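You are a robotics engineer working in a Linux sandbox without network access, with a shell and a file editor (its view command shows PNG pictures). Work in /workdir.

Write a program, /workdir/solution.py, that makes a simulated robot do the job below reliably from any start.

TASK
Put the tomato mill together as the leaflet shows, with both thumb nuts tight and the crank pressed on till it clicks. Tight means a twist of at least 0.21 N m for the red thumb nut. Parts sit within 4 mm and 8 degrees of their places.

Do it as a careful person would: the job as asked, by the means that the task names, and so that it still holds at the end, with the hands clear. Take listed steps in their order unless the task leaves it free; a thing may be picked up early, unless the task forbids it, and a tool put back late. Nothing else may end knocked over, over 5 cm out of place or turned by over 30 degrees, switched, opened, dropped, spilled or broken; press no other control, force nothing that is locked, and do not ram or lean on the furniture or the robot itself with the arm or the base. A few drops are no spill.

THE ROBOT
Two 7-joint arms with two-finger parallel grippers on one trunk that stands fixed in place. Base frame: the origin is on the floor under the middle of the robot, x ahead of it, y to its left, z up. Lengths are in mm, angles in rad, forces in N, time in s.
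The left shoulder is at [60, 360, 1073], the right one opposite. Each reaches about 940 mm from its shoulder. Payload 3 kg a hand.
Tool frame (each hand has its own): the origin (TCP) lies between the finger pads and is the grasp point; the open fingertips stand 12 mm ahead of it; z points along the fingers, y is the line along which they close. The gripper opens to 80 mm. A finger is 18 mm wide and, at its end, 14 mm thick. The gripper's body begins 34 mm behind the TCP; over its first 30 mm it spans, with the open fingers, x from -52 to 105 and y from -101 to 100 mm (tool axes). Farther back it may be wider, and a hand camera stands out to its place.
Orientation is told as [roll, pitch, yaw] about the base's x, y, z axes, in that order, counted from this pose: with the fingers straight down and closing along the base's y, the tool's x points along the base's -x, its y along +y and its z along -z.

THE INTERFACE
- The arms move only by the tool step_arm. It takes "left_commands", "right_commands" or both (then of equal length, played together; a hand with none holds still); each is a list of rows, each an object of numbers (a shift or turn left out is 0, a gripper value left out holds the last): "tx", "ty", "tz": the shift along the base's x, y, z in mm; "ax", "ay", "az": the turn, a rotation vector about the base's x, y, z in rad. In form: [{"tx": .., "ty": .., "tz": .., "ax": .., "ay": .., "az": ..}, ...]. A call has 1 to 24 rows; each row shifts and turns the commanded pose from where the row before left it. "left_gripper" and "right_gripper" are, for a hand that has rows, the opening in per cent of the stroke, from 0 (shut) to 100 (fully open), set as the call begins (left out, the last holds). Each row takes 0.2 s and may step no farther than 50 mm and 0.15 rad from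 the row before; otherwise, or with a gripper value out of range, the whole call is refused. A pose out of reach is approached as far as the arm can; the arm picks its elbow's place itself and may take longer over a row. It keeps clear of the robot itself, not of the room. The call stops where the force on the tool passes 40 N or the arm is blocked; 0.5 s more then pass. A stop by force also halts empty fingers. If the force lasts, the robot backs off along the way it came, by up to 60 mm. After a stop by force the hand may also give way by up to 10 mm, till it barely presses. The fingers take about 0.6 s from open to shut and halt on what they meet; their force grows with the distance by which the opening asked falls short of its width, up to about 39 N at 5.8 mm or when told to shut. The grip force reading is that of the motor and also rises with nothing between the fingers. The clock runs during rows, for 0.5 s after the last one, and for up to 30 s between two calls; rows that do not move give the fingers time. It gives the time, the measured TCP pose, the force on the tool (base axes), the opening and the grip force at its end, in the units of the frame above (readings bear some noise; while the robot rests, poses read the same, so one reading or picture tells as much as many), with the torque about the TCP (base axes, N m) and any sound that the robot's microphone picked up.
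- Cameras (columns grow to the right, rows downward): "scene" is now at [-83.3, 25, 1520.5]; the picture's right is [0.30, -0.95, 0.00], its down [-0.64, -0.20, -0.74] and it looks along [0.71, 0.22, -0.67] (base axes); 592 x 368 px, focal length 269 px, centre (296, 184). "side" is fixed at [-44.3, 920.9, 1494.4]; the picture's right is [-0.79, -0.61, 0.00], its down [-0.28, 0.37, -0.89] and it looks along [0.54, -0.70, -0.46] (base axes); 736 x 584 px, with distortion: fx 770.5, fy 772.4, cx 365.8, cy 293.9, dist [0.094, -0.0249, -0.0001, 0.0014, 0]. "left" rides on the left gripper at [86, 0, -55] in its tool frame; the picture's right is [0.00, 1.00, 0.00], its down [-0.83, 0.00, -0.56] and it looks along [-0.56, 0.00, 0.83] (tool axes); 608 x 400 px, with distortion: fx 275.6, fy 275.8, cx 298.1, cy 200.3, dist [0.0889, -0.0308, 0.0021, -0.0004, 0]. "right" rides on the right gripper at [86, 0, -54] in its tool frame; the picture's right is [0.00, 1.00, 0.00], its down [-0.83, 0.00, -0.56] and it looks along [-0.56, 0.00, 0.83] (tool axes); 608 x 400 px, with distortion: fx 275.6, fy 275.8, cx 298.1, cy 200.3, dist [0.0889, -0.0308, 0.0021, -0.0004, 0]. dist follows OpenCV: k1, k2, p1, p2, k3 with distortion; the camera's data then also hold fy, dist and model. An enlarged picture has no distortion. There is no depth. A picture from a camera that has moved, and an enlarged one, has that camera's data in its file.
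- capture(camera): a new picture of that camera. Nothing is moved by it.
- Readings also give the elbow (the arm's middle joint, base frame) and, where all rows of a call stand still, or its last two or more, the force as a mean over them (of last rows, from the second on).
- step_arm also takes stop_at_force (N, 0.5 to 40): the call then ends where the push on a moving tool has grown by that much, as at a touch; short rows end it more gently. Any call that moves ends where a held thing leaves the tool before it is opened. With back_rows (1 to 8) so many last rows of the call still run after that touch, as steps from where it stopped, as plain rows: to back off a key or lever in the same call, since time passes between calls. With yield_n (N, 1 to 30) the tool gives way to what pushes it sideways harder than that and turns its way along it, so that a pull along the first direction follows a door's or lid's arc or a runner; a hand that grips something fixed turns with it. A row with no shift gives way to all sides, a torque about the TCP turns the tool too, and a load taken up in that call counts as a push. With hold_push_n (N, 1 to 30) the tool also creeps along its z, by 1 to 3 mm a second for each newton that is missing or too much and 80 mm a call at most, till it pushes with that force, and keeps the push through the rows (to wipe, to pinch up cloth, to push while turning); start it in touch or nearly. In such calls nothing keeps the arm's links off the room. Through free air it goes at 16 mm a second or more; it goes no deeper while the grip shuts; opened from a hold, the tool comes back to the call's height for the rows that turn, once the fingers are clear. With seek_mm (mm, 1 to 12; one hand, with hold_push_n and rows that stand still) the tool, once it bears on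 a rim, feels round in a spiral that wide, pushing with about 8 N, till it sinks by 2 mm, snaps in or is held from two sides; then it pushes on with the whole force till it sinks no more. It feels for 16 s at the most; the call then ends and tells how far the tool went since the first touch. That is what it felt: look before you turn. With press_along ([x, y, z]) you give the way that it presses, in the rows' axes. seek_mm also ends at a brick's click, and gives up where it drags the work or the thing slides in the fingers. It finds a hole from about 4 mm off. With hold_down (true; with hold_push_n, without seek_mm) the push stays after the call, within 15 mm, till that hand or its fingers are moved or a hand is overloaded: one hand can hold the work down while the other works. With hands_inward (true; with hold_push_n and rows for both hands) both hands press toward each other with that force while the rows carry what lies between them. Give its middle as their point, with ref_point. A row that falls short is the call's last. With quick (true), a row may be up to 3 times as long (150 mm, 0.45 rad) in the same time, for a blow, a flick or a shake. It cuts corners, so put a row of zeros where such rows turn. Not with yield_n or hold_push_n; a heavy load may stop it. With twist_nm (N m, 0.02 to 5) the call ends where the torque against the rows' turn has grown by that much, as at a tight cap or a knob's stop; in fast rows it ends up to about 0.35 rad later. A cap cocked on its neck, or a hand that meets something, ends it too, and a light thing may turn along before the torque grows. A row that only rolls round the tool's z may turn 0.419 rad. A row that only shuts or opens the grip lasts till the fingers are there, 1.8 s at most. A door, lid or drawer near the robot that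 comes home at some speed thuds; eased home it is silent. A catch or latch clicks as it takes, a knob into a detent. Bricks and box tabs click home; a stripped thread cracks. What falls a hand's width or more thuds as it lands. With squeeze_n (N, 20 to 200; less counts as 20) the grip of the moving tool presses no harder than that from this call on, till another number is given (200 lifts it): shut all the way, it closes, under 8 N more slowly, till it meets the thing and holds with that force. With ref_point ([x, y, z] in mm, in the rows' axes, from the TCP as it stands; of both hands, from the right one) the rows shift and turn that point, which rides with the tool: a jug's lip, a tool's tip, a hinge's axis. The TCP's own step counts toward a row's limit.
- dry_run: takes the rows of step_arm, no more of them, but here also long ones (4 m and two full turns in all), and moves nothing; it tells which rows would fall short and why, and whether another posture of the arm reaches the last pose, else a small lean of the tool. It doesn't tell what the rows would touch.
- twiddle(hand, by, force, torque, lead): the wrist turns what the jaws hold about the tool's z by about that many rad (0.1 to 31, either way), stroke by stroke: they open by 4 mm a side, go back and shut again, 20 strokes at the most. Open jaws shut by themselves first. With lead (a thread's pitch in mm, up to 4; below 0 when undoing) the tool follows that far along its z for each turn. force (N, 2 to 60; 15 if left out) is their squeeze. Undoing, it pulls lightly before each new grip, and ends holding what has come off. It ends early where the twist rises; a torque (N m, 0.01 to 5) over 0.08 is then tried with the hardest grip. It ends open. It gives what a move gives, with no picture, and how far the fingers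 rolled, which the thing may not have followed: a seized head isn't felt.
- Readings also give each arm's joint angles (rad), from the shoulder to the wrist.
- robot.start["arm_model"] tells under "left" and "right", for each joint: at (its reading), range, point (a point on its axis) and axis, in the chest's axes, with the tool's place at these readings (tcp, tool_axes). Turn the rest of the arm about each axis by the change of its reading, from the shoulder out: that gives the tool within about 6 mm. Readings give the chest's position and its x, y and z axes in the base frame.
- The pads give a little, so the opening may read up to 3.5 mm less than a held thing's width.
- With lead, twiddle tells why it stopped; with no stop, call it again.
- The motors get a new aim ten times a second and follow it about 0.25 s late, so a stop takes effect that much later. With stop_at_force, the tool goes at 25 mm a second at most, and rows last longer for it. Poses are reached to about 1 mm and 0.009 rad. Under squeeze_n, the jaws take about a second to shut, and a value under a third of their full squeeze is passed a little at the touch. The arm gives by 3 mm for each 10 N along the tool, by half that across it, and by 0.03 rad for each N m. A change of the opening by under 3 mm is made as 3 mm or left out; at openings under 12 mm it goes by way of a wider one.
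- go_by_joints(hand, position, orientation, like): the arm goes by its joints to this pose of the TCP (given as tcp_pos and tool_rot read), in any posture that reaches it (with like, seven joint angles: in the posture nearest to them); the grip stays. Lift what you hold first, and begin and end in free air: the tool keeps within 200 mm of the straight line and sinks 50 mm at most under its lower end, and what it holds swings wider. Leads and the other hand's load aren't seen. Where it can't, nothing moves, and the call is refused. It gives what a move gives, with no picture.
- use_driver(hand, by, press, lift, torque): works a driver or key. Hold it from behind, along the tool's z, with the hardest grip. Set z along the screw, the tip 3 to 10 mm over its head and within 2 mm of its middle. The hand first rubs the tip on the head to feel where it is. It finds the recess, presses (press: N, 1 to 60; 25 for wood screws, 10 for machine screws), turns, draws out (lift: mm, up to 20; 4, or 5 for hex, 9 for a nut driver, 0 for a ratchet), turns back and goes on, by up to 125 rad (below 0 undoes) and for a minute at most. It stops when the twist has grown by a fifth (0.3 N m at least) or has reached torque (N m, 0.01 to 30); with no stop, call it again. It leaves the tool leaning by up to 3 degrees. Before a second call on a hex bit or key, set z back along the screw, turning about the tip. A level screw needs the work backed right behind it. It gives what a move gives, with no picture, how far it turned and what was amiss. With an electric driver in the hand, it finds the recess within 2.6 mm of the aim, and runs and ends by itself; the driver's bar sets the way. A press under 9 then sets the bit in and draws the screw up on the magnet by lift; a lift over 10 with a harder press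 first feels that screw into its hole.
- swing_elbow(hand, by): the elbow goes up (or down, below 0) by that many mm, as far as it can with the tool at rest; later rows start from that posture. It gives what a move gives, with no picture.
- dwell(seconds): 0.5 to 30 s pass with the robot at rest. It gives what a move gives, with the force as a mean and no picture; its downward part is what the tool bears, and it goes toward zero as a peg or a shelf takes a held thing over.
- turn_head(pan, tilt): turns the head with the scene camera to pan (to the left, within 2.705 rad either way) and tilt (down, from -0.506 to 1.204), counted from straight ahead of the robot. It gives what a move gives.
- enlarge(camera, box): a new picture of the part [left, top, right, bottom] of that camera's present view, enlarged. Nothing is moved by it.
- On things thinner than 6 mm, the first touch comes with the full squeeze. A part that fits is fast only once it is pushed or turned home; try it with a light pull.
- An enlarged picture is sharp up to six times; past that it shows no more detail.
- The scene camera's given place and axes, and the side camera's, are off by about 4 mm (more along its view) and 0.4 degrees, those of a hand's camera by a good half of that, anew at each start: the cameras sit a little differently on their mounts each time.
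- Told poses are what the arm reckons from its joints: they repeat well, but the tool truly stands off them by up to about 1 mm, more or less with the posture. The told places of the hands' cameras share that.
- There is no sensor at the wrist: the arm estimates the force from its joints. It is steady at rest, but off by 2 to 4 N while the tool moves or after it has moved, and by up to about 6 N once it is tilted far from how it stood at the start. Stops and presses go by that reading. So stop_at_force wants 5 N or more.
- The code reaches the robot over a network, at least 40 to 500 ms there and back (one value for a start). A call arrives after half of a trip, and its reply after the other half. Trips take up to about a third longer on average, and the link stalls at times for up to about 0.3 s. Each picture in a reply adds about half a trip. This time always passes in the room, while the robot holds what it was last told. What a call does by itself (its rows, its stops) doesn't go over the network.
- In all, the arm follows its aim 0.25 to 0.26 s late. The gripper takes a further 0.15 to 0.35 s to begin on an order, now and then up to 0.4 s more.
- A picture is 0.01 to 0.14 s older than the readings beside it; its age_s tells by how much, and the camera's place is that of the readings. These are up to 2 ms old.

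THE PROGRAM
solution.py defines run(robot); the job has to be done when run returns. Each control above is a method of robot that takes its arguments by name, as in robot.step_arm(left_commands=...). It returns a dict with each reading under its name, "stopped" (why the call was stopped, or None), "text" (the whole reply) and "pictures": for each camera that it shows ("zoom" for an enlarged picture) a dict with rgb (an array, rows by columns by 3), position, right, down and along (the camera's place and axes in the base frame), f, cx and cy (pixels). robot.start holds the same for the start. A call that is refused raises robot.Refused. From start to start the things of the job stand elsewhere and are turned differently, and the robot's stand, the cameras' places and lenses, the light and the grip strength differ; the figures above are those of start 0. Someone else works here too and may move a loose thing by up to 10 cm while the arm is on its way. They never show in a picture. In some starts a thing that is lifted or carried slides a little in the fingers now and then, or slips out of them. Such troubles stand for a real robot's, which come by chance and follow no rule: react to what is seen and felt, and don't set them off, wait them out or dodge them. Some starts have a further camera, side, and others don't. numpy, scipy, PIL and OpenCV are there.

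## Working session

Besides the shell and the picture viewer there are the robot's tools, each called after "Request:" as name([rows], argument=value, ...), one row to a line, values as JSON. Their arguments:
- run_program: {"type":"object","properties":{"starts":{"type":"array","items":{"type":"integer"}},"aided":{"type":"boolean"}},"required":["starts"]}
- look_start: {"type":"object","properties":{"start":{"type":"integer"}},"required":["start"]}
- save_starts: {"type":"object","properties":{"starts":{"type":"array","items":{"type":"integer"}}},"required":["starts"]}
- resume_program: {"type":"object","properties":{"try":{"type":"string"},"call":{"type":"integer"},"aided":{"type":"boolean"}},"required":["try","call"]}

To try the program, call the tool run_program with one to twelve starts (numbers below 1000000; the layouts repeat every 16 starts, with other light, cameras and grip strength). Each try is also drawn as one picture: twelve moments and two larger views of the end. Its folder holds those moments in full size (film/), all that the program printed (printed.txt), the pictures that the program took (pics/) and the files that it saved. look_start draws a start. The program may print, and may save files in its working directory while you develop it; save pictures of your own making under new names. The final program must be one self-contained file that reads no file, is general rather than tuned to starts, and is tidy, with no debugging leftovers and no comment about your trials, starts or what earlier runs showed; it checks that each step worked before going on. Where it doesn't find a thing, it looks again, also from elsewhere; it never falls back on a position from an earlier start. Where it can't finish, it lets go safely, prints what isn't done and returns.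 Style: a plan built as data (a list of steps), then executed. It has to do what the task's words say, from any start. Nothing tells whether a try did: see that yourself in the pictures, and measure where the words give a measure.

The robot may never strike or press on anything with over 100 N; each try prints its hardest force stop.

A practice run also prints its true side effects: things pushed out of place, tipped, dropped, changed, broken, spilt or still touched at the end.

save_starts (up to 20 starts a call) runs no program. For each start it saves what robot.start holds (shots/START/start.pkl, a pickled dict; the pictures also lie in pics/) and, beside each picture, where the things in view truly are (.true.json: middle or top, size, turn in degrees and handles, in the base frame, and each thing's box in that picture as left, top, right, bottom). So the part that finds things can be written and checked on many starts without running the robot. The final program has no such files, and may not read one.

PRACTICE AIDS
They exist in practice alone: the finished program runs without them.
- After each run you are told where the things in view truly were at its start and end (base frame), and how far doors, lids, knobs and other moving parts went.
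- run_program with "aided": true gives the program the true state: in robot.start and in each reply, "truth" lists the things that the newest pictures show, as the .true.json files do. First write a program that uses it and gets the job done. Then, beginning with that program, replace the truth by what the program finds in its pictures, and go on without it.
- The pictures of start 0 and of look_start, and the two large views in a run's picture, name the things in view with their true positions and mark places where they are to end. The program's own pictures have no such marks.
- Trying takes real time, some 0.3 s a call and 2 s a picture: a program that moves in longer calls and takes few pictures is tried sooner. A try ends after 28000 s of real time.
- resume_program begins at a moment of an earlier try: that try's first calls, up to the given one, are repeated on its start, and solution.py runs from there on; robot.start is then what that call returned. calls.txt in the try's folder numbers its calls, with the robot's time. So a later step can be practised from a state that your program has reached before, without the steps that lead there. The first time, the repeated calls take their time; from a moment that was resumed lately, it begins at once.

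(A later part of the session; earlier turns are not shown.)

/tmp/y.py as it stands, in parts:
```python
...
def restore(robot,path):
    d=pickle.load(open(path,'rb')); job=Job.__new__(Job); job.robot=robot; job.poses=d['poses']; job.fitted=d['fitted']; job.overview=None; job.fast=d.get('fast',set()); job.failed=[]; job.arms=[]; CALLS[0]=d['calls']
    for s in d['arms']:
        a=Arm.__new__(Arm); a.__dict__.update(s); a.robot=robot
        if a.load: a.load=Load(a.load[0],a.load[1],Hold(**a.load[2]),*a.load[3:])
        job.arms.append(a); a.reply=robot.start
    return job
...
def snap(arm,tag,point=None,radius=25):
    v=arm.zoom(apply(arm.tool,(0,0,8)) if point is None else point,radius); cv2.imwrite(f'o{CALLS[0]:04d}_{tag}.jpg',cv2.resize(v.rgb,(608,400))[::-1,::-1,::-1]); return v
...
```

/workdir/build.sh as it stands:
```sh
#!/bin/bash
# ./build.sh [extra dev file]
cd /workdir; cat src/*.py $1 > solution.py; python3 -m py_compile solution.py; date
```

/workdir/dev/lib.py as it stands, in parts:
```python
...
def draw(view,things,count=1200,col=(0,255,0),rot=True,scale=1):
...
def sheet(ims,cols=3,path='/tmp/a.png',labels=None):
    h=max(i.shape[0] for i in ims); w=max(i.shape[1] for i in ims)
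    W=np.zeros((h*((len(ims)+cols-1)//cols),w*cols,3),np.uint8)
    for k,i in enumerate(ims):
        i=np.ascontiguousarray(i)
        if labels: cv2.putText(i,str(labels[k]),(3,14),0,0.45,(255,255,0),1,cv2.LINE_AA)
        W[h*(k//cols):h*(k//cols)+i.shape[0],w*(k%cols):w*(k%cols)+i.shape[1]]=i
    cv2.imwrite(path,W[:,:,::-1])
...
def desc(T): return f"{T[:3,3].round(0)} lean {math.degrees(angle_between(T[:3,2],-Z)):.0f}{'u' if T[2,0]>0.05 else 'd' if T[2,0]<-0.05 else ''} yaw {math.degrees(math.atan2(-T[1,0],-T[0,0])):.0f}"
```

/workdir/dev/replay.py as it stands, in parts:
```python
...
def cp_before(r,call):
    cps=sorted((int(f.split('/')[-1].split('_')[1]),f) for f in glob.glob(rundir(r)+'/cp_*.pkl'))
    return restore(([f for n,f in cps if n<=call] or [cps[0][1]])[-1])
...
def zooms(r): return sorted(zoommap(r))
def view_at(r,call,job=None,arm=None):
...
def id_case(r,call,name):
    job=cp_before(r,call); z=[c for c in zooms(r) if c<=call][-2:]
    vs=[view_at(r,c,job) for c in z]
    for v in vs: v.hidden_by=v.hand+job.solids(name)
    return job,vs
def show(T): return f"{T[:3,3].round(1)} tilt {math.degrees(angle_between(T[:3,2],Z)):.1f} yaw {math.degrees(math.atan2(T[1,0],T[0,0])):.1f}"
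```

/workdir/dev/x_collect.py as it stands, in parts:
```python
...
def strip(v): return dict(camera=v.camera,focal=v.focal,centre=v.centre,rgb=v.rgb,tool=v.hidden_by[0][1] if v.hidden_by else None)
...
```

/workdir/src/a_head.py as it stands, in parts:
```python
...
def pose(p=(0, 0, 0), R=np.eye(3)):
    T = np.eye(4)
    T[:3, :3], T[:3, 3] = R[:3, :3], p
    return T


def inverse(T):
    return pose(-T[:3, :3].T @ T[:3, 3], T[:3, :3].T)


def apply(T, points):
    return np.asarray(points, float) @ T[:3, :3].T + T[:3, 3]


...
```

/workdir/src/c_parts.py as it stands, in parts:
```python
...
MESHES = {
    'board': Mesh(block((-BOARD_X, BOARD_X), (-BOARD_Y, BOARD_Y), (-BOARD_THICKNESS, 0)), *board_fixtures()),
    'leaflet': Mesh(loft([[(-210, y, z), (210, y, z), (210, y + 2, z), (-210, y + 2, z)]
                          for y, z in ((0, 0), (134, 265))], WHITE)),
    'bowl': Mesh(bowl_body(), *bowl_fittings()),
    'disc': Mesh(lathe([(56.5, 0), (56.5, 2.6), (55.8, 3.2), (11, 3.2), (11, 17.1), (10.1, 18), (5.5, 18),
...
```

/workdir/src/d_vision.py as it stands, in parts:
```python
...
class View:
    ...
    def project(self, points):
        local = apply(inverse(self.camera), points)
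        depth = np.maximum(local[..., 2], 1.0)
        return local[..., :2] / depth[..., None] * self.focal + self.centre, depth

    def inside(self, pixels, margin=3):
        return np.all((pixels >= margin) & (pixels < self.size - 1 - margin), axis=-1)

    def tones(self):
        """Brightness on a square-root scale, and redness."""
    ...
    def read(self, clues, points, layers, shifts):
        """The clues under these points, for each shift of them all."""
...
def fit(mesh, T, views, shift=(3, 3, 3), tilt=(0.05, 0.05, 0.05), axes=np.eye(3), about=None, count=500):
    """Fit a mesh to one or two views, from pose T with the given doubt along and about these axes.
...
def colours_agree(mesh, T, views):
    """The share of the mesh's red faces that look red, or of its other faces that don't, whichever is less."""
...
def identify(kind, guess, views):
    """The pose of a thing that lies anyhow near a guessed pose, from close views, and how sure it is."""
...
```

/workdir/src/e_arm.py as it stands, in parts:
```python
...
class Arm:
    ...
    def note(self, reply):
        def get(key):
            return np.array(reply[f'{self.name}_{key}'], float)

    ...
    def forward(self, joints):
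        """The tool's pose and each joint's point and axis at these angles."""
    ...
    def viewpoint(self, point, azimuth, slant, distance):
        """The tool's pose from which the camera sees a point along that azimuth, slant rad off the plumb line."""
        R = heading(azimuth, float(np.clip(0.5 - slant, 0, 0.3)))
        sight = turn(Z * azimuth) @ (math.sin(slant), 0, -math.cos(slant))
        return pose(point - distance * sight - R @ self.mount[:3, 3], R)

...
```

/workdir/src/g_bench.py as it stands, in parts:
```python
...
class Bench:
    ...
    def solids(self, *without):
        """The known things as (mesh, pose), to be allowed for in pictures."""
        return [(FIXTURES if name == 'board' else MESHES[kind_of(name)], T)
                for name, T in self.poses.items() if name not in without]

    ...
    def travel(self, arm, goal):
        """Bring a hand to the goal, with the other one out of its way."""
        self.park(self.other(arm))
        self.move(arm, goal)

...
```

View /tmp/a.png

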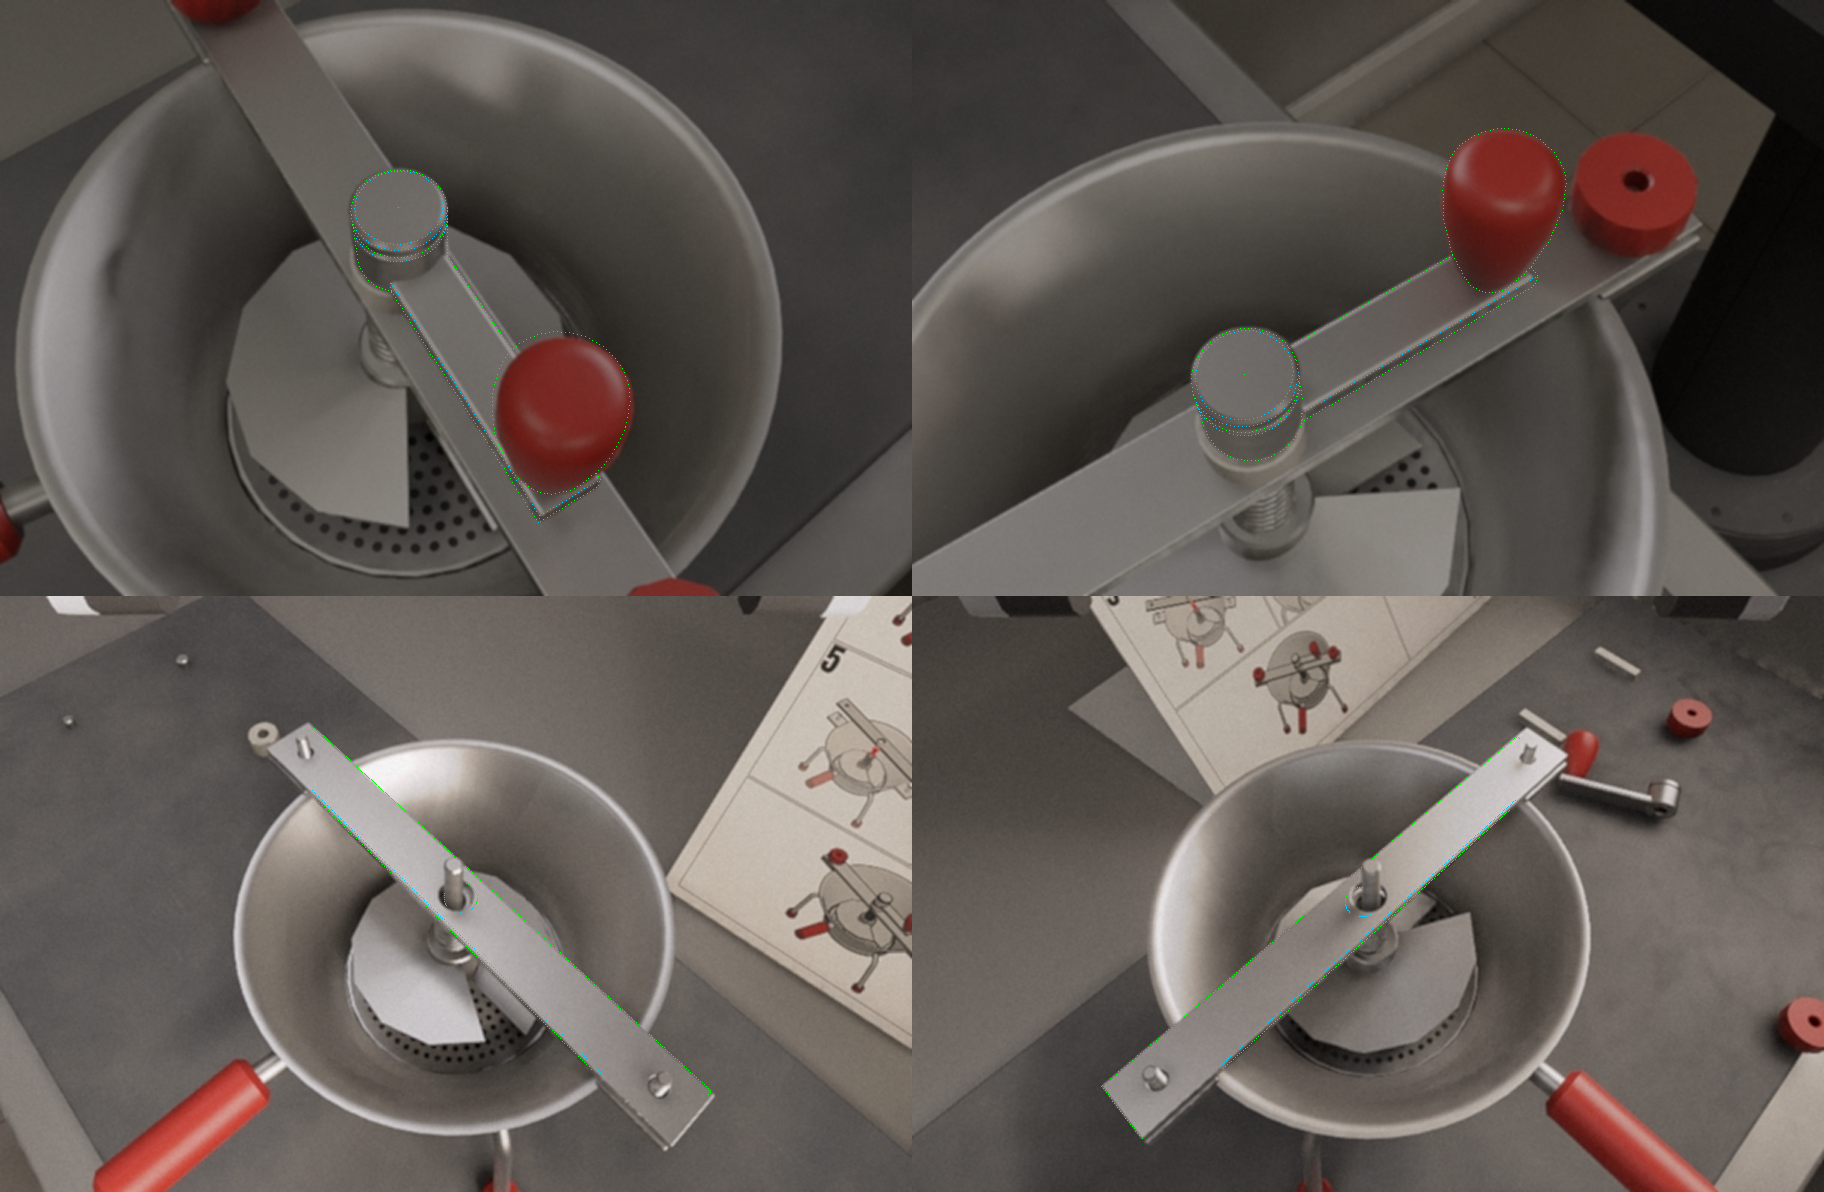

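```bash
cd /workdir && cat > /tmp/x.py <<'EOF'
def _run(robot):
    r=robot.capture(camera='scene')
    for t in r.get('truth',[]): print(t)
    j=restore(robot,'/workdir/runs/026_start9/cp_700_crank.pkl'); a=j.arms[1]; a.note(robot.start) if 'right_tcp_pos' in robot.start else None
    a.note(robot.step_arm(right_commands=[{}])); a.aim=a.tool
    c=apply(j.poses['bowl'],(0,0,150))
    for k,az in enumerate((0.3,1.45,-1.2)):
        T=a.viewpoint(c,az,1.0,170)
        try: j.travel(a,T); snap(a,f'side{k}',c,45)
        except Exception as e: print(e)
EOF
cat dev/x_log.py /tmp/x.py > /tmp/y.py; ./build.sh /tmp/y.py
```

```text
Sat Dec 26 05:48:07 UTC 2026
```

Request:
resume_program(try="026_start9", call=704, aided=true)

```text
start 9: the program ran to its end; ended at 1572 s after 4 calls; force stops 0; side effects: window sash2 is still touched; window handle2 is still touched; picture: runs/029_start9/film.png
truly, at the start (base frame, mm): tomato mill bowl middle [525.0, 47.0, 829.0], turned 175.0 degrees; sieve disc middle [491.0, 307.0, 763.0], turned -168.0 degrees; mill rotor middle [697.0, 414.0, 802.0], turned -23.0 degrees; short spring middle [498.0, 411.0, 771.0], turned -64.0 degrees; cross bar middle [677.0, -271.0, 764.0], turned -90.0 degrees; bearing bush middle [688.0, 286.0, 761.0], turned -59.0 degrees; red thumb nut middle [529.0, -339.0, 762.0], turned -102.0 degrees; red thumb nut middle [468.0, -296.0, 762.0], turned 129.0 degrees; mill crank middle [536.0, -194.0, 767.0], turned -36.0 degrees; grey prep board middle [579.0, 30.0, 754.0], turned -90.0 degrees
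truly, at the end (base frame, mm): tomato mill bowl middle [522.0, 44.0, 829.0], turned 172.0 degrees; sieve disc middle [519.0, 15.0, 825.0], turned -176.0 degrees; mill rotor middle [517.0, 16.0, 871.0], turned 172.0 degrees; short spring middle [519.0, 16.0, 872.0], turned -19.0 degrees; cross bar middle [518.0, 14.0, 891.0], turned 172.0 degrees; bearing bush middle [517.0, 15.0, 896.0], turned -30.0 degrees; red thumb nut middle [409.0, 29.0, 902.0], turned 126.0 degrees; red thumb nut middle [627.0, 0.0, 902.0], turned -53.0 degrees; mill crank middle [484.0, 19.0, 927.0], turned 173.0 degrees; grey prep board middle [579.0, 30.0, 754.0], turned -90.0 degrees
{'name': 'tomato mill bowl', 'centre': [522.0, 44.0, 829.0], 'size': [252.0, 284.0, 151.0], 'yaw': 172.0, 'tilt': 0, 'foot_top_z': [754.0, 905.0]}
{'name': 'sieve disc', 'centre': [519.0, 15.0, 825.0], 'size': [113.0, 113.0, 18.0], 'yaw': -176.0, 'tilt': 0, 'foot_top_z': [816.0, 834.0]}
{'name': 'mill rotor', 'centre': [517.0, 16.0, 871.0], 'size': [101.0, 101.0, 99.0], 'yaw': 172.0, 'tilt': 2, 'foot_top_z': [820.0, 923.0]}
{'name': 'short spring', 'centre': [519.0, 16.0, 872.0], 'size': [17.0, 17.0, 34.0], 'yaw': -19.0, 'tilt': 2, 'foot_top_z': [854.0, 889.0]}
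{'name': 'cross bar', 'centre': [518.0, 14.0, 891.0], 'size': [252.0, 26.0, 5.0], 'yaw': 172.0, 'tilt': 0, 'foot_top_z': [889.0, 894.0]}
{'name': 'bearing bush', 'centre': [517.0, 15.0, 896.0], 'size': [24.0, 24.0, 15.0], 'yaw': -30.0, 'tilt': 0, 'foot_top_z': [889.0, 904.0]}
{'name': 'red thumb nut', 'centre': [409.0, 29.0, 902.0], 'size': [30.0, 30.0, 17.0], 'yaw': 126.0, 'tilt': 0, 'foot_top_z': [894.0, 911.0]}
{'name': 'red thumb nut', 'centre': [627.0, 0.0, 902.0], 'size': [30.0, 30.0, 17.0], 'yaw': -53.0, 'tilt': 0, 'foot_top_z': [894.0, 911.0]}
{'name': 'mill crank', 'centre': [484.0, 19.0, 927.0], 'size': [86.0, 25.0, 45.0], 'yaw': 173.0, 'tilt': 2, 'foot_top_z': [903.0, 952.0]}
{'name': 'grey prep board', 'centre': [579.0, 30.0, 754.0], 'size': [880.0, 320.0, 28.0], 'yaw': -90.0, 'tilt': 0, 'foot_top_z': [740.0, 768.0]}
the right hand did not get there (stopped in row 1 (right hand): the arm was blocked (forearm on something outside); the commanded pose is now the measured one)
the right hand has no free way
the right hand has no free way
end cpu 2 MB 92
```

```bash
cd /workdir && cat runs/029_start9/all.txt | cut -c1-250; awk '$1>=692 && $1<=710' runs/026_start9/all.txt | cut -c1-200; python3 - <<'EOF'
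exec(open('/workdir/dev/lib.py').read())
for f in sorted(glob.glob('/workdir/runs/026*/cp_*.pkl')):
    j=restore(f)
    for a in j.arms:
        p=a.forward(a.joints)[1]; x=apply(inverse(j.poses['board']),p[3])[0]
        if abs(a.joints[2])>0.9 or x>450: print(f.split('/')[-2:],a.name,a.joints,'elbow',p[3].round(),'board x',round(x),desc(a.tool))
EOF
ls runs/029_start9/film
```

```text
701 step_arm right 1 [0 0 0] {} [320.2, -360.1, 1193.5] [-0.001, 0.002, 0.401] F [1.7, 2.3, 0.2] gap 80.1 None 
703 step_arm right 20 [ 146.6  355.9 -252.4] {} [319.5, -361.0, 1192.9] [-0.005, -0.002, 0.391] F [0.1, 1.7, 1.0] gap 80.1 stopped in row 1 (right hand): the arm was blocked (forearm on something outside); the commanded pos 
692 step_arm right 3 [0 0 0] {} [519.5, 16.3, 922.7] [0.006, -0.047, 3.002] F [-0.2, 1.7, 0.9] gap 21.3 stopped in row 3 (right hand): it sank and bears again, or is held from two sides; the commanded
693 step_arm right 10 [0 0 0] {} [520.4, 16.0, 921.5] [0.003, -0.04, 3.0] F [-3.1, -4.7, 24.2] gap 21.3 None snap
694 step_arm right 5 [0 0 0] {'right_gripper': 40.37499999999999} [520.4, 15.6, 921.5] [0.003, -0.038, 3.0] F [0.4, 1.2, 1.1] gap 32.5 None 
695 step_arm right 4 [ 1.8 -0.1 45. ] {} [521.1, 16.2, 954.3] [0.005, -0.047, 3.0] F [0.0, 2.8, 1.1] gap 32.5 None 
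696 step_arm right 12 [ 25.8 -30.2  91.1] {} [546.7, -13.5, 1045.2] [0.005, -0.005, 1.915] F [-0.2, 2.4, 2.0] gap 32.5 None 
697 step_arm right 5 [0 0 0] {'right_gripper': 100.0} [547.1, -14.1, 1045.2] [0.004, -0.005, 1.917] F [0.1, 2.2, 1.7] gap 80.1 None 
699 step_arm right 19 [-53.4  45.4 113.1] {} [493.1, 31.9, 1158.0] [-0.002, 0.246, 0.312] F [-0.4, 0.6, -0.7] gap 80.1 None 
701 go_by_joints right 0 [0 0 0] {} [319.9, -360.7, 1193.5] [0.0, 0.0, 0.401] F [1.1, 2.2, -0.1] gap 80.1 None 
702 go_by_joints left 0 [0 0 0] {} [469.8, 33.3, 1074.2] [-0.002, 0.0, -0.675] F [-0.4, 0.1, -0.2] gap 79.8 None 
704 step_arm left 19 [31.4  3.5  0. ] {} [501.1, 37.8, 1073.8] [0.0, 0.003, -2.274] F [-2.3, -0.1, -0.6] gap 79.8 None 
706 step_arm right 5 [0 0 0] {'right_gripper': 47.24999999999999} [320.3, -360.4, 1193.5] [-0.001, 0.002, 0.401] F [1.6, 2.1, 0.3] gap 38.2 None 
707 go_by_joints left 0 [0 0 0] {} [320.1, 360.6, 1193.1] [-0.004, -0.002, -0.398] F [-0.2, -1.5, -0.6] gap 79.8 None 
708 go_by_joints right 0 [0 0 0] {} [515.3, 14.0, 964.2] [-0.003, -0.002, -0.141] F [-0.4, 2.1, 1.3] gap 38.2 None 
710 step_arm right 5 [  0.9   0.9 -23.5] {'stop_at_force': 6.0} [516.2, 14.6, 941.1] [-0.001, -0.004, -0.14] F [0.8, 3.7, 1.7] gap 38.2 None 
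00_0s.png
01_38s.png
02_99s.png
03_170s.png
04_237s.png
05_331s.png
06_520s.png
07_718s.png
08_956s.png
09_1173s.png
10_1448s.png
11_1572s.png
```

View /workdir/runs/029_start9/film.png

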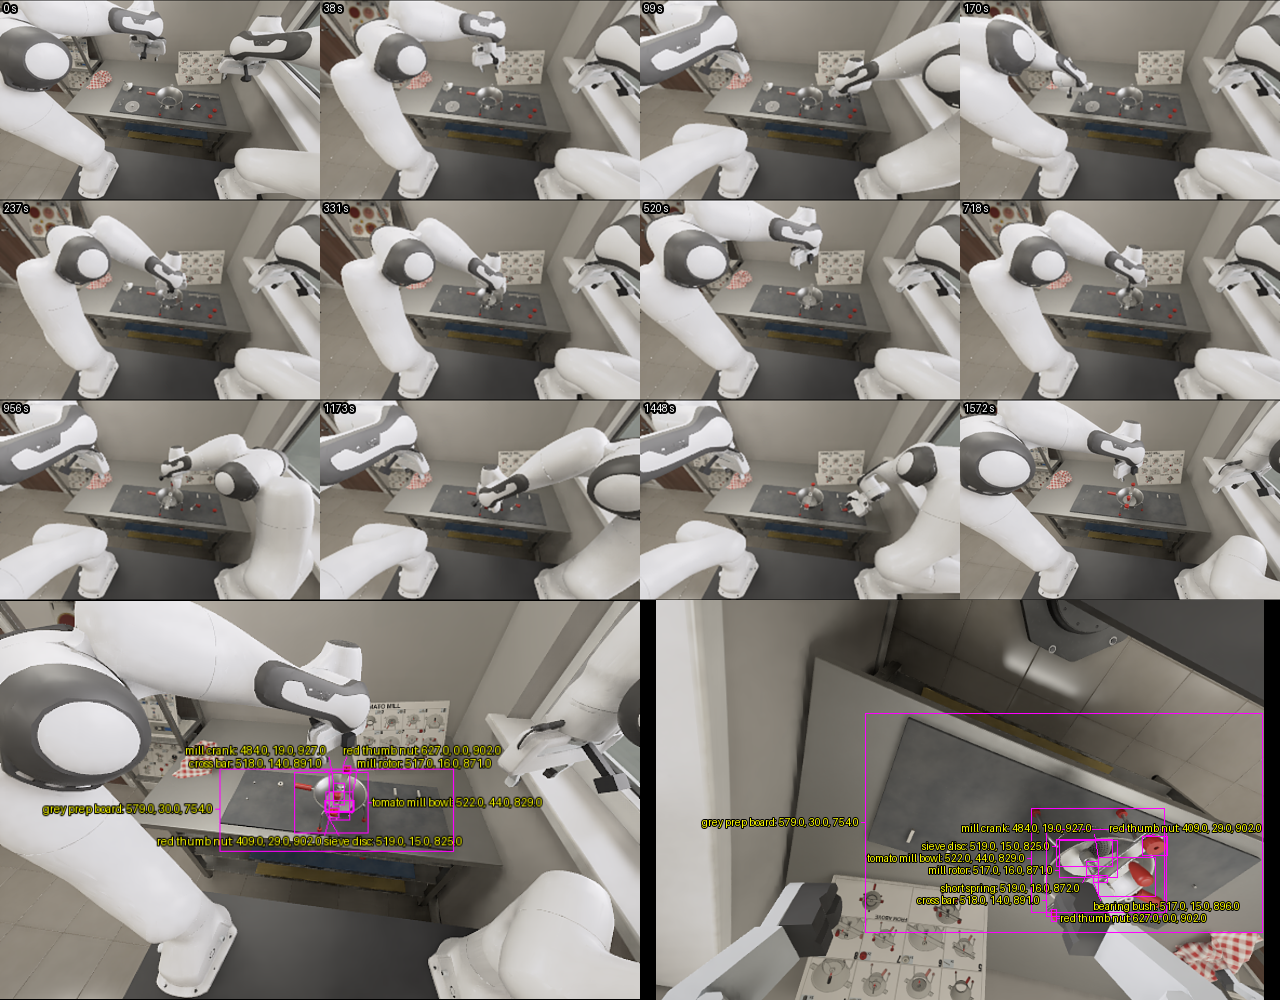

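```bash
cd /workdir && grep -ci refus runs/02[56]*/calls.txt; tail -4 runs/029_start9/calls.txt; for s in 9 7 13 12; do echo == $s; python3 - <<EOF
import re
arm={}
for l in open('/workdir/runs/026_start$s/all.txt'):
    w=l.split(); arm[int(w[0])]=w[2]
for l in open('/workdir/runs/026_start$s/log.txt'):
    n=int(l[1:].split(']')[0])
    if (' id ' in l and 'bowl' in l) or ' cal ' in l:
        if n<750: print(arm[max(k for k in arm if k<=n)],l.strip())
EOF
done
```

```text
runs/025_start0/calls.txt:0
runs/025_start1/calls.txt:0
runs/025_start3/calls.txt:0
runs/025_start4/calls.txt:0
runs/025_start5/calls.txt:0
runs/026_start10/calls.txt:0
runs/026_start12/calls.txt:0
runs/026_start13/calls.txt:0
runs/026_start14/calls.txt:0
runs/026_start6/calls.txt:0
runs/026_start7/calls.txt:0
runs/026_start8/calls.txt:0
runs/026_start9/calls.txt:0
704 1568.4 s step_arm
705 1568.5 s capture
706 1569.3 s step_arm
707 1571.5 s step_arm
== 9
right [37]   id 0.87 bowl [525.6  18.4 754.4] tilt 0.3 yaw 175.3
left [50]   cal 5 [0.06 0.01 0.04] [0.12 0.39 0.11] bowl [521.9  17.2 754.4] tilt 0.3 yaw 175.1
right [63]   cal 5 [-0.13 -0.01  0.1 ] [0.02 0.16 0.13] bowl [525.3  18.3 753.7] tilt 0.2 yaw 175.2
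left [120]   id 0.78 bowl [522.   17.5 754.3] tilt 0.2 yaw 175.2
left [158]   id 0.74 bowl [521.9  17.3 754.5] tilt 0.2 yaw 175.1
left [210]   id 0.74 bowl [522.2  17.2 754.8] tilt 0.2 yaw 175.2
right [256]   id 0.81 bowl [524.9  17.8 754.1] tilt 0.1 yaw 175.2
left [315]   id 0.73 bowl [522.5  17.5 754.7] tilt 0.2 yaw 175.3
left [387]   id 0.72 bowl [517.9  14.9 754.9] tilt 0.2 yaw 172.8
right [441]   id 0.80 bowl [520.6  15.6 754.4] tilt 0.1 yaw 172.8
right [501]   id 0.83 bowl [521.2  14.4 754.3] tilt 0.1 yaw 172.4
right [517]   id 0.83 bowl [521.   14.4 754.3] tilt 0.1 yaw 172.4
right [579]   id 0.82 bowl [520.6  14.4 754.2] tilt 0.2 yaw 172.3
left [609]   id 0.73 bowl [517.9  13.3 754.7] tilt 0.1 yaw 172.4
right [665]   id 0.81 bowl [520.6  14.4 754.2] tilt 0.1 yaw 172.3
right [700]   id 0.80 bowl [520.9  14.4 754.3] tilt 0.1 yaw 172.4
left [731]   id 0.09 bowl [494.   10.3 774.8] tilt 5.6 yaw 20.8
== 7
right [37]   id 0.76 bowl [521.9  10.2 753.4] tilt 0.1 yaw -90.5
left [50]   cal 5 [ 0.23  0.01 -0.06] [-0.05  0.59 -0.11] bowl [521.3   9.5 752.9] tilt 0.3 yaw -90.6
right [63]   cal 5 [-0.09  0.05  0.06] [0.08 0.06 0.25] bowl [522.4   9.1 753.6] tilt 0.3 yaw -90.9
left [157]   id 0.77 bowl [521.9  10.3 753.5] tilt 0.2 yaw -90.5
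left [196]   id 0.74 bowl [522.   10.4 753.9] tilt 0.2 yaw -90.6
left [249]   id 0.73 bowl [521.8  10.3 753.6] tilt 0.2 yaw -90.5
left [313]   id 0.71 bowl [521.7   9.8 753.6] tilt 0.1 yaw -90.5
right [360]   id 0.72 bowl [522.7   9.4 753.4] tilt 0.1 yaw -90.9
left [416]   id 0.72 bowl [521.8  10.1 753.7] tilt 0.1 yaw -90.5
right [475]   id 0.72 bowl [522.6   9.5 753.3] tilt 0.1 yaw -90.8
right [537]   id 0.72 bowl [522.2  10.3 753.4] tilt 0.1 yaw -90.9
right [581]   id 0.73 bowl [522.4  10.3 753.3] tilt 0.0 yaw -91.0
right [696]   id 0.60 bowl [528.5   1.6 753.5] tilt 0.2 yaw -96.3
right [732]   id 0.71 bowl [528.5   1.3 753.3] tilt 0.2 yaw -96.3
== 13
right [37]   id 0.85 bowl [580.  -19.9 754.9] tilt 0.1 yaw -89.8
left [50]   cal 5 [ 0.12  0.11 -0.14] [-0.09  0.3   0.16] bowl [579.1 -20.5 754.7] tilt 0.2 yaw -90.0
right [63]   cal 5 [0.05 0.08 0.02] [0.11 0.29 0.23] bowl [579.9 -20.6 753.8] tilt 0.1 yaw -90.1
left [122]   id 0.76 bowl [579.6 -20.4 755.2] tilt 0.1 yaw -90.0
left [159]   id 0.77 bowl [579.8 -20.4 755.1] tilt 0.2 yaw -90.0
left [210]   id 0.75 bowl [579.8 -20.3 754.9] tilt 0.1 yaw -90.0
right [253]   id 0.83 bowl [580.1 -20.8 754. ] tilt 0.1 yaw -90.1
left [349]   id 0.68 bowl [580.  -20.3 755. ] tilt 0.2 yaw -89.9
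right [406]   id 0.83 bowl [580.1 -20.4 753.7] tilt 0.1 yaw -90.0
right [466]   id 0.84 bowl [579.4 -19.8 753.8] tilt 0.0 yaw -90.1
right [485]   id 0.82 bowl [579.6 -20.  754.2] tilt 0.2 yaw -90.1
right [548]   id 0.83 bowl [578.5 -22.7 753.8] tilt 0.0 yaw -90.8
right [584]   id 0.83 bowl [578.2 -22.2 753.3] tilt 0.3 yaw -90.7
right [621]   id 0.82 bowl [578.6 -22.8 753.7] tilt 0.1 yaw -90.8
== 12
left [37]   id 0.66 bowl [529.5  27.7 756.1] tilt 0.3 yaw -90.3
left [49]   cal 5 [0.07 0.1  0.01] [0.23 0.41 0.31] bowl [528.6  28.2 753.9] tilt 0.3 yaw -90.3
right [62]   cal 5 [-0.08  0.03  0.06] [0.12 0.11 0.21] bowl [530.9  29.4 754.7] tilt 0.2 yaw -90.2
left [122]   id 0.79 bowl [528.8  28.  754.1] tilt 0.1 yaw -90.3
left [157]   id 0.73 bowl [528.7  28.1 754.2] tilt 0.1 yaw -90.4
left [175]   id 0.73 bowl [528.8  28.  754.2] tilt 0.2 yaw -90.3
left [183]   id 0.73 bowl [528.9  28.1 754.1] tilt 0.1 yaw -90.3
left [230]   id 0.70 bowl [528.8  28.2 754.4] tilt 0.1 yaw -90.3
left [294]   id 0.72 bowl [528.8  28.1 754.3] tilt 0.1 yaw -90.3
left [338]   id 0.72 bowl [529.   28.  754.3] tilt 0.1 yaw -90.3
left [348]   id 0.72 bowl [528.9  27.9 754.3] tilt 0.1 yaw -90.3
left [414]   id 0.72 bowl [528.8  28.1 754.3] tilt 0.1 yaw -90.4
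left [479]   id 0.71 bowl [528.6  28.  754.4] tilt 0.2 yaw -90.4
right [526]   id 0.84 bowl [531.3  29.8 754.3] tilt 0.1 yaw -90.2
left [587]   id 0.68 bowl [528.7  28.1 754. ] tilt 0.2 yaw -90.3
right [645]   id 0.84 bowl [531.3  29.8 754.2] tilt 0.1 yaw -90.2
right [706]   id 0.85 bowl [530.6  30.8 754.3] tilt 0.0 yaw -90.1
left [723]   id 0.70 bowl [528.7  29.  754.3] tilt 0.0 yaw -90.3
```

```bash
cd /workdir && head -32 runs/026_start10/log.txt | cut -c1-200; cat > /tmp/t.py <<'EOF'
exec(open('/workdir/dev/replay.py').read())
r='026_start10'; j=cp_before(r,10); P=np.array([637,369,771.])
ims=[];lab=[]
for c in zooms(r):
    if c>420: break
    v=view_at(r,c,j); p,d=v.project(P)
    if v.inside(p,30) and d>330 and v.focal>400:
        u,w=p.astype(int); im=cv2.copyMakeBorder(v.rgb,80,80,80,80,0)[w:w+160,u:u+160]
        ims.append(cv2.resize(im,None,fx=2.5,fy=2.5,interpolation=cv2.INTER_CUBIC)[::-1,::-1]); lab.append(c)
sheet(ims[:15],cols=5,labels=lab)
EOF
timeout 300 python3 -u /tmp/t.py
```

```text
[37]   id 0.81 bowl [562.2 -28.3 755.4] tilt 0.4 yaw -88.3
[50]   cal 5 [ 0.2  -0.05 -0.04] [-0.03  0.45 -0.22] bowl [560.8 -27.9 753.9] tilt 0.3 yaw -88.2
[63]   cal 5 [0.15 0.08 0.03] [0.05 0.42 0.07] bowl [562.2 -28.1 753.6] tilt 0.1 yaw -88.4
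[67]   id 0.86 bar [ 636.1 -326.4  761.2] tilt 0.0 yaw 91.5
[72]   id 0.71 disc [381.2 346.6 753. ] tilt 0.0 yaw -91.4
[79]   id 0.64 crank [ 436.4 -330.4  764.8] tilt 82.3 yaw 43.3
[83]   id 0.26 nut [ 554.3 -404.6  753.8] tilt 0.0 yaw 5.4
[89]   id 0.80 nut [ 507.5 -203.8  753.9] tilt 0.0 yaw 109.1
[95]   id 0.29 nut [ 554.2 -404.8  754. ] tilt 0.0 yaw -4.7
[104]   id 0.00 nut [632.  129.1 748.6] tilt 21.6 yaw 52.9
[110]   id 0.00 nut [627.5 361.9 766.1] tilt 90.7 yaw 104.2
[139]   id 0.33 nut [ 554.  -404.7  754.1] tilt 0.0 yaw 2.2
[148]   id 0.00 nut [638.  125.  750.4] tilt 28.0 yaw 155.2
[154]   id 0.00 nut [643.6 377.1 765. ] tilt 90.7 yaw 146.5
[183]   id 0.30 nut [ 554.1 -404.6  754.1] tilt 0.0 yaw 2.7
[192]   id 0.00 nut [636.7 126.1 747.9] tilt 19.4 yaw 0.0
[198]   id 0.00 nut [643.6 360.4 765.7] tilt 92.4 yaw -112.3
[227]   id 0.32 nut [ 554.1 -404.6  754.2] tilt 0.0 yaw 1.7
[236]   id 0.00 nut [636.6 125.4 749. ] tilt 23.0 yaw 100.0
[242]   id 0.00 nut [627.2 362.2 765.3] tilt 90.7 yaw -93.0
[271]   id 0.31 nut [ 554.  -404.6  754.3] tilt 0.0 yaw 158.5
[280]   id 0.00 nut [631.4 131.5 749.6] tilt 17.1 yaw 48.7
[286]   id 0.00 nut [629.6 362.1 760.3] tilt 72.4 yaw 5.7
[291]   id 0.20 rotor [630.  121.5 737.1] tilt 24.7 yaw 115.1
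[295]   id 0.79 rotor [684.4 254.8 749.6] tilt 24.9 yaw -124.0
[301]   id 0.35 spring [328.2 -82.7 740.1] tilt 89.6 yaw 2.9
[309]   id 0.36 spring [325.7 -30.5 741.1] tilt 74.3 yaw 104.5
[318]   id 0.85 bush [633.5 133.  754.7] tilt 0.0 yaw 121.6
[318] STEP disc
[324]   id 0.71 disc [381.3 346.8 752.8] tilt 0.0 yaw 0.2
[324] MOVE disc left c2.2 ask 0 [381. 347. 774.] lean 0 yaw 75 -> FIT [563. -28. 859.] lean 0 yaw -73 0.9s
[328]   id 0.81 bowl [560.9 -27.6 754.1] tilt 0.3 yaw -88.2
```

View /tmp/a.png

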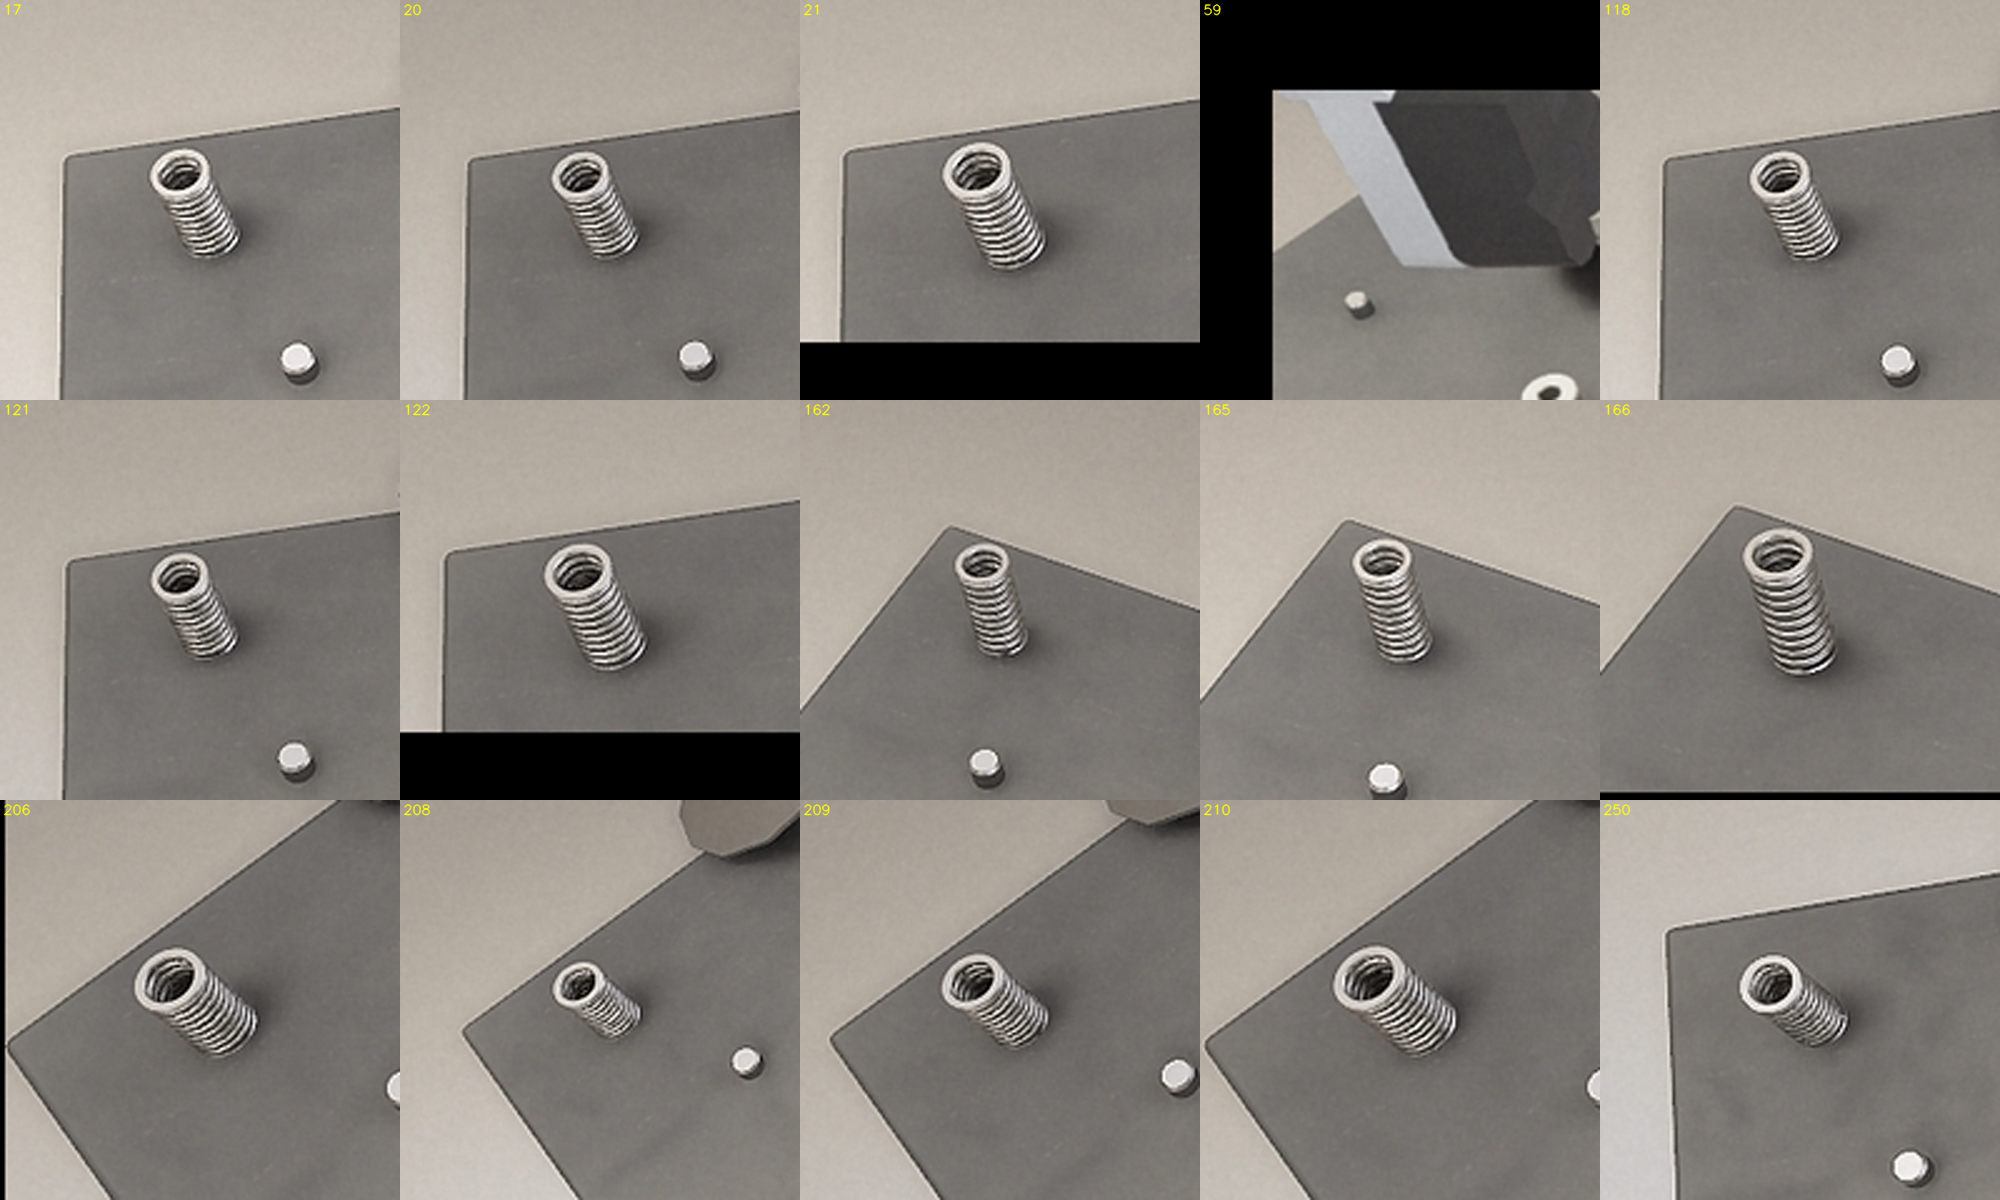

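```bash
cd /workdir && cat > /tmp/t.py <<'EOF'
exec(open('/workdir/dev/replay.py').read())
r='026_start10'; ims=[]
for c in (95,139):
    j,vs=id_case(r,c,'second nut')
    for v in vs: v.hidden_by=v.hand+j.solids('first nut','second nut','spring')
    T,s=identify('nut',pose((554,-404.7,754)),vs); print(show(T),s,colours_agree(MESHES['nut'],T,vs),[fit(MESHES['nut'],T,[v],(1,1,1),(.001,)*3)[1] for v in vs])
    ims+=[draw(v,[(MESHES['nut'],T)],400,scale=1.3) for v in vs]
    print([ (float(v.tones()[1].max()),float(np.median(v.tones()[1]))) for v in vs])
sheet(ims,cols=2)
EOF
timeout 300 python3 -u /tmp/t.py
```

```text
[ 554.2 -404.7  754. ] tilt 0.0 yaw 1.5 0.29369379484161445 0.3620689655172414 [0.8544424067716826, 0.8128522049391163]
[(0.5732720494270325, 0.0), (0.5167868137359619, 9.313225746154785e-10)]
[ 554.  -404.7  754.1] tilt 0.0 yaw 0.6 0.3248479922007731 0.4 [0.8124796381810163, 0.8417906976470393]
[(0.5318925976753235, 9.313225746154785e-10), (0.5944000482559204, 0.0)]
```

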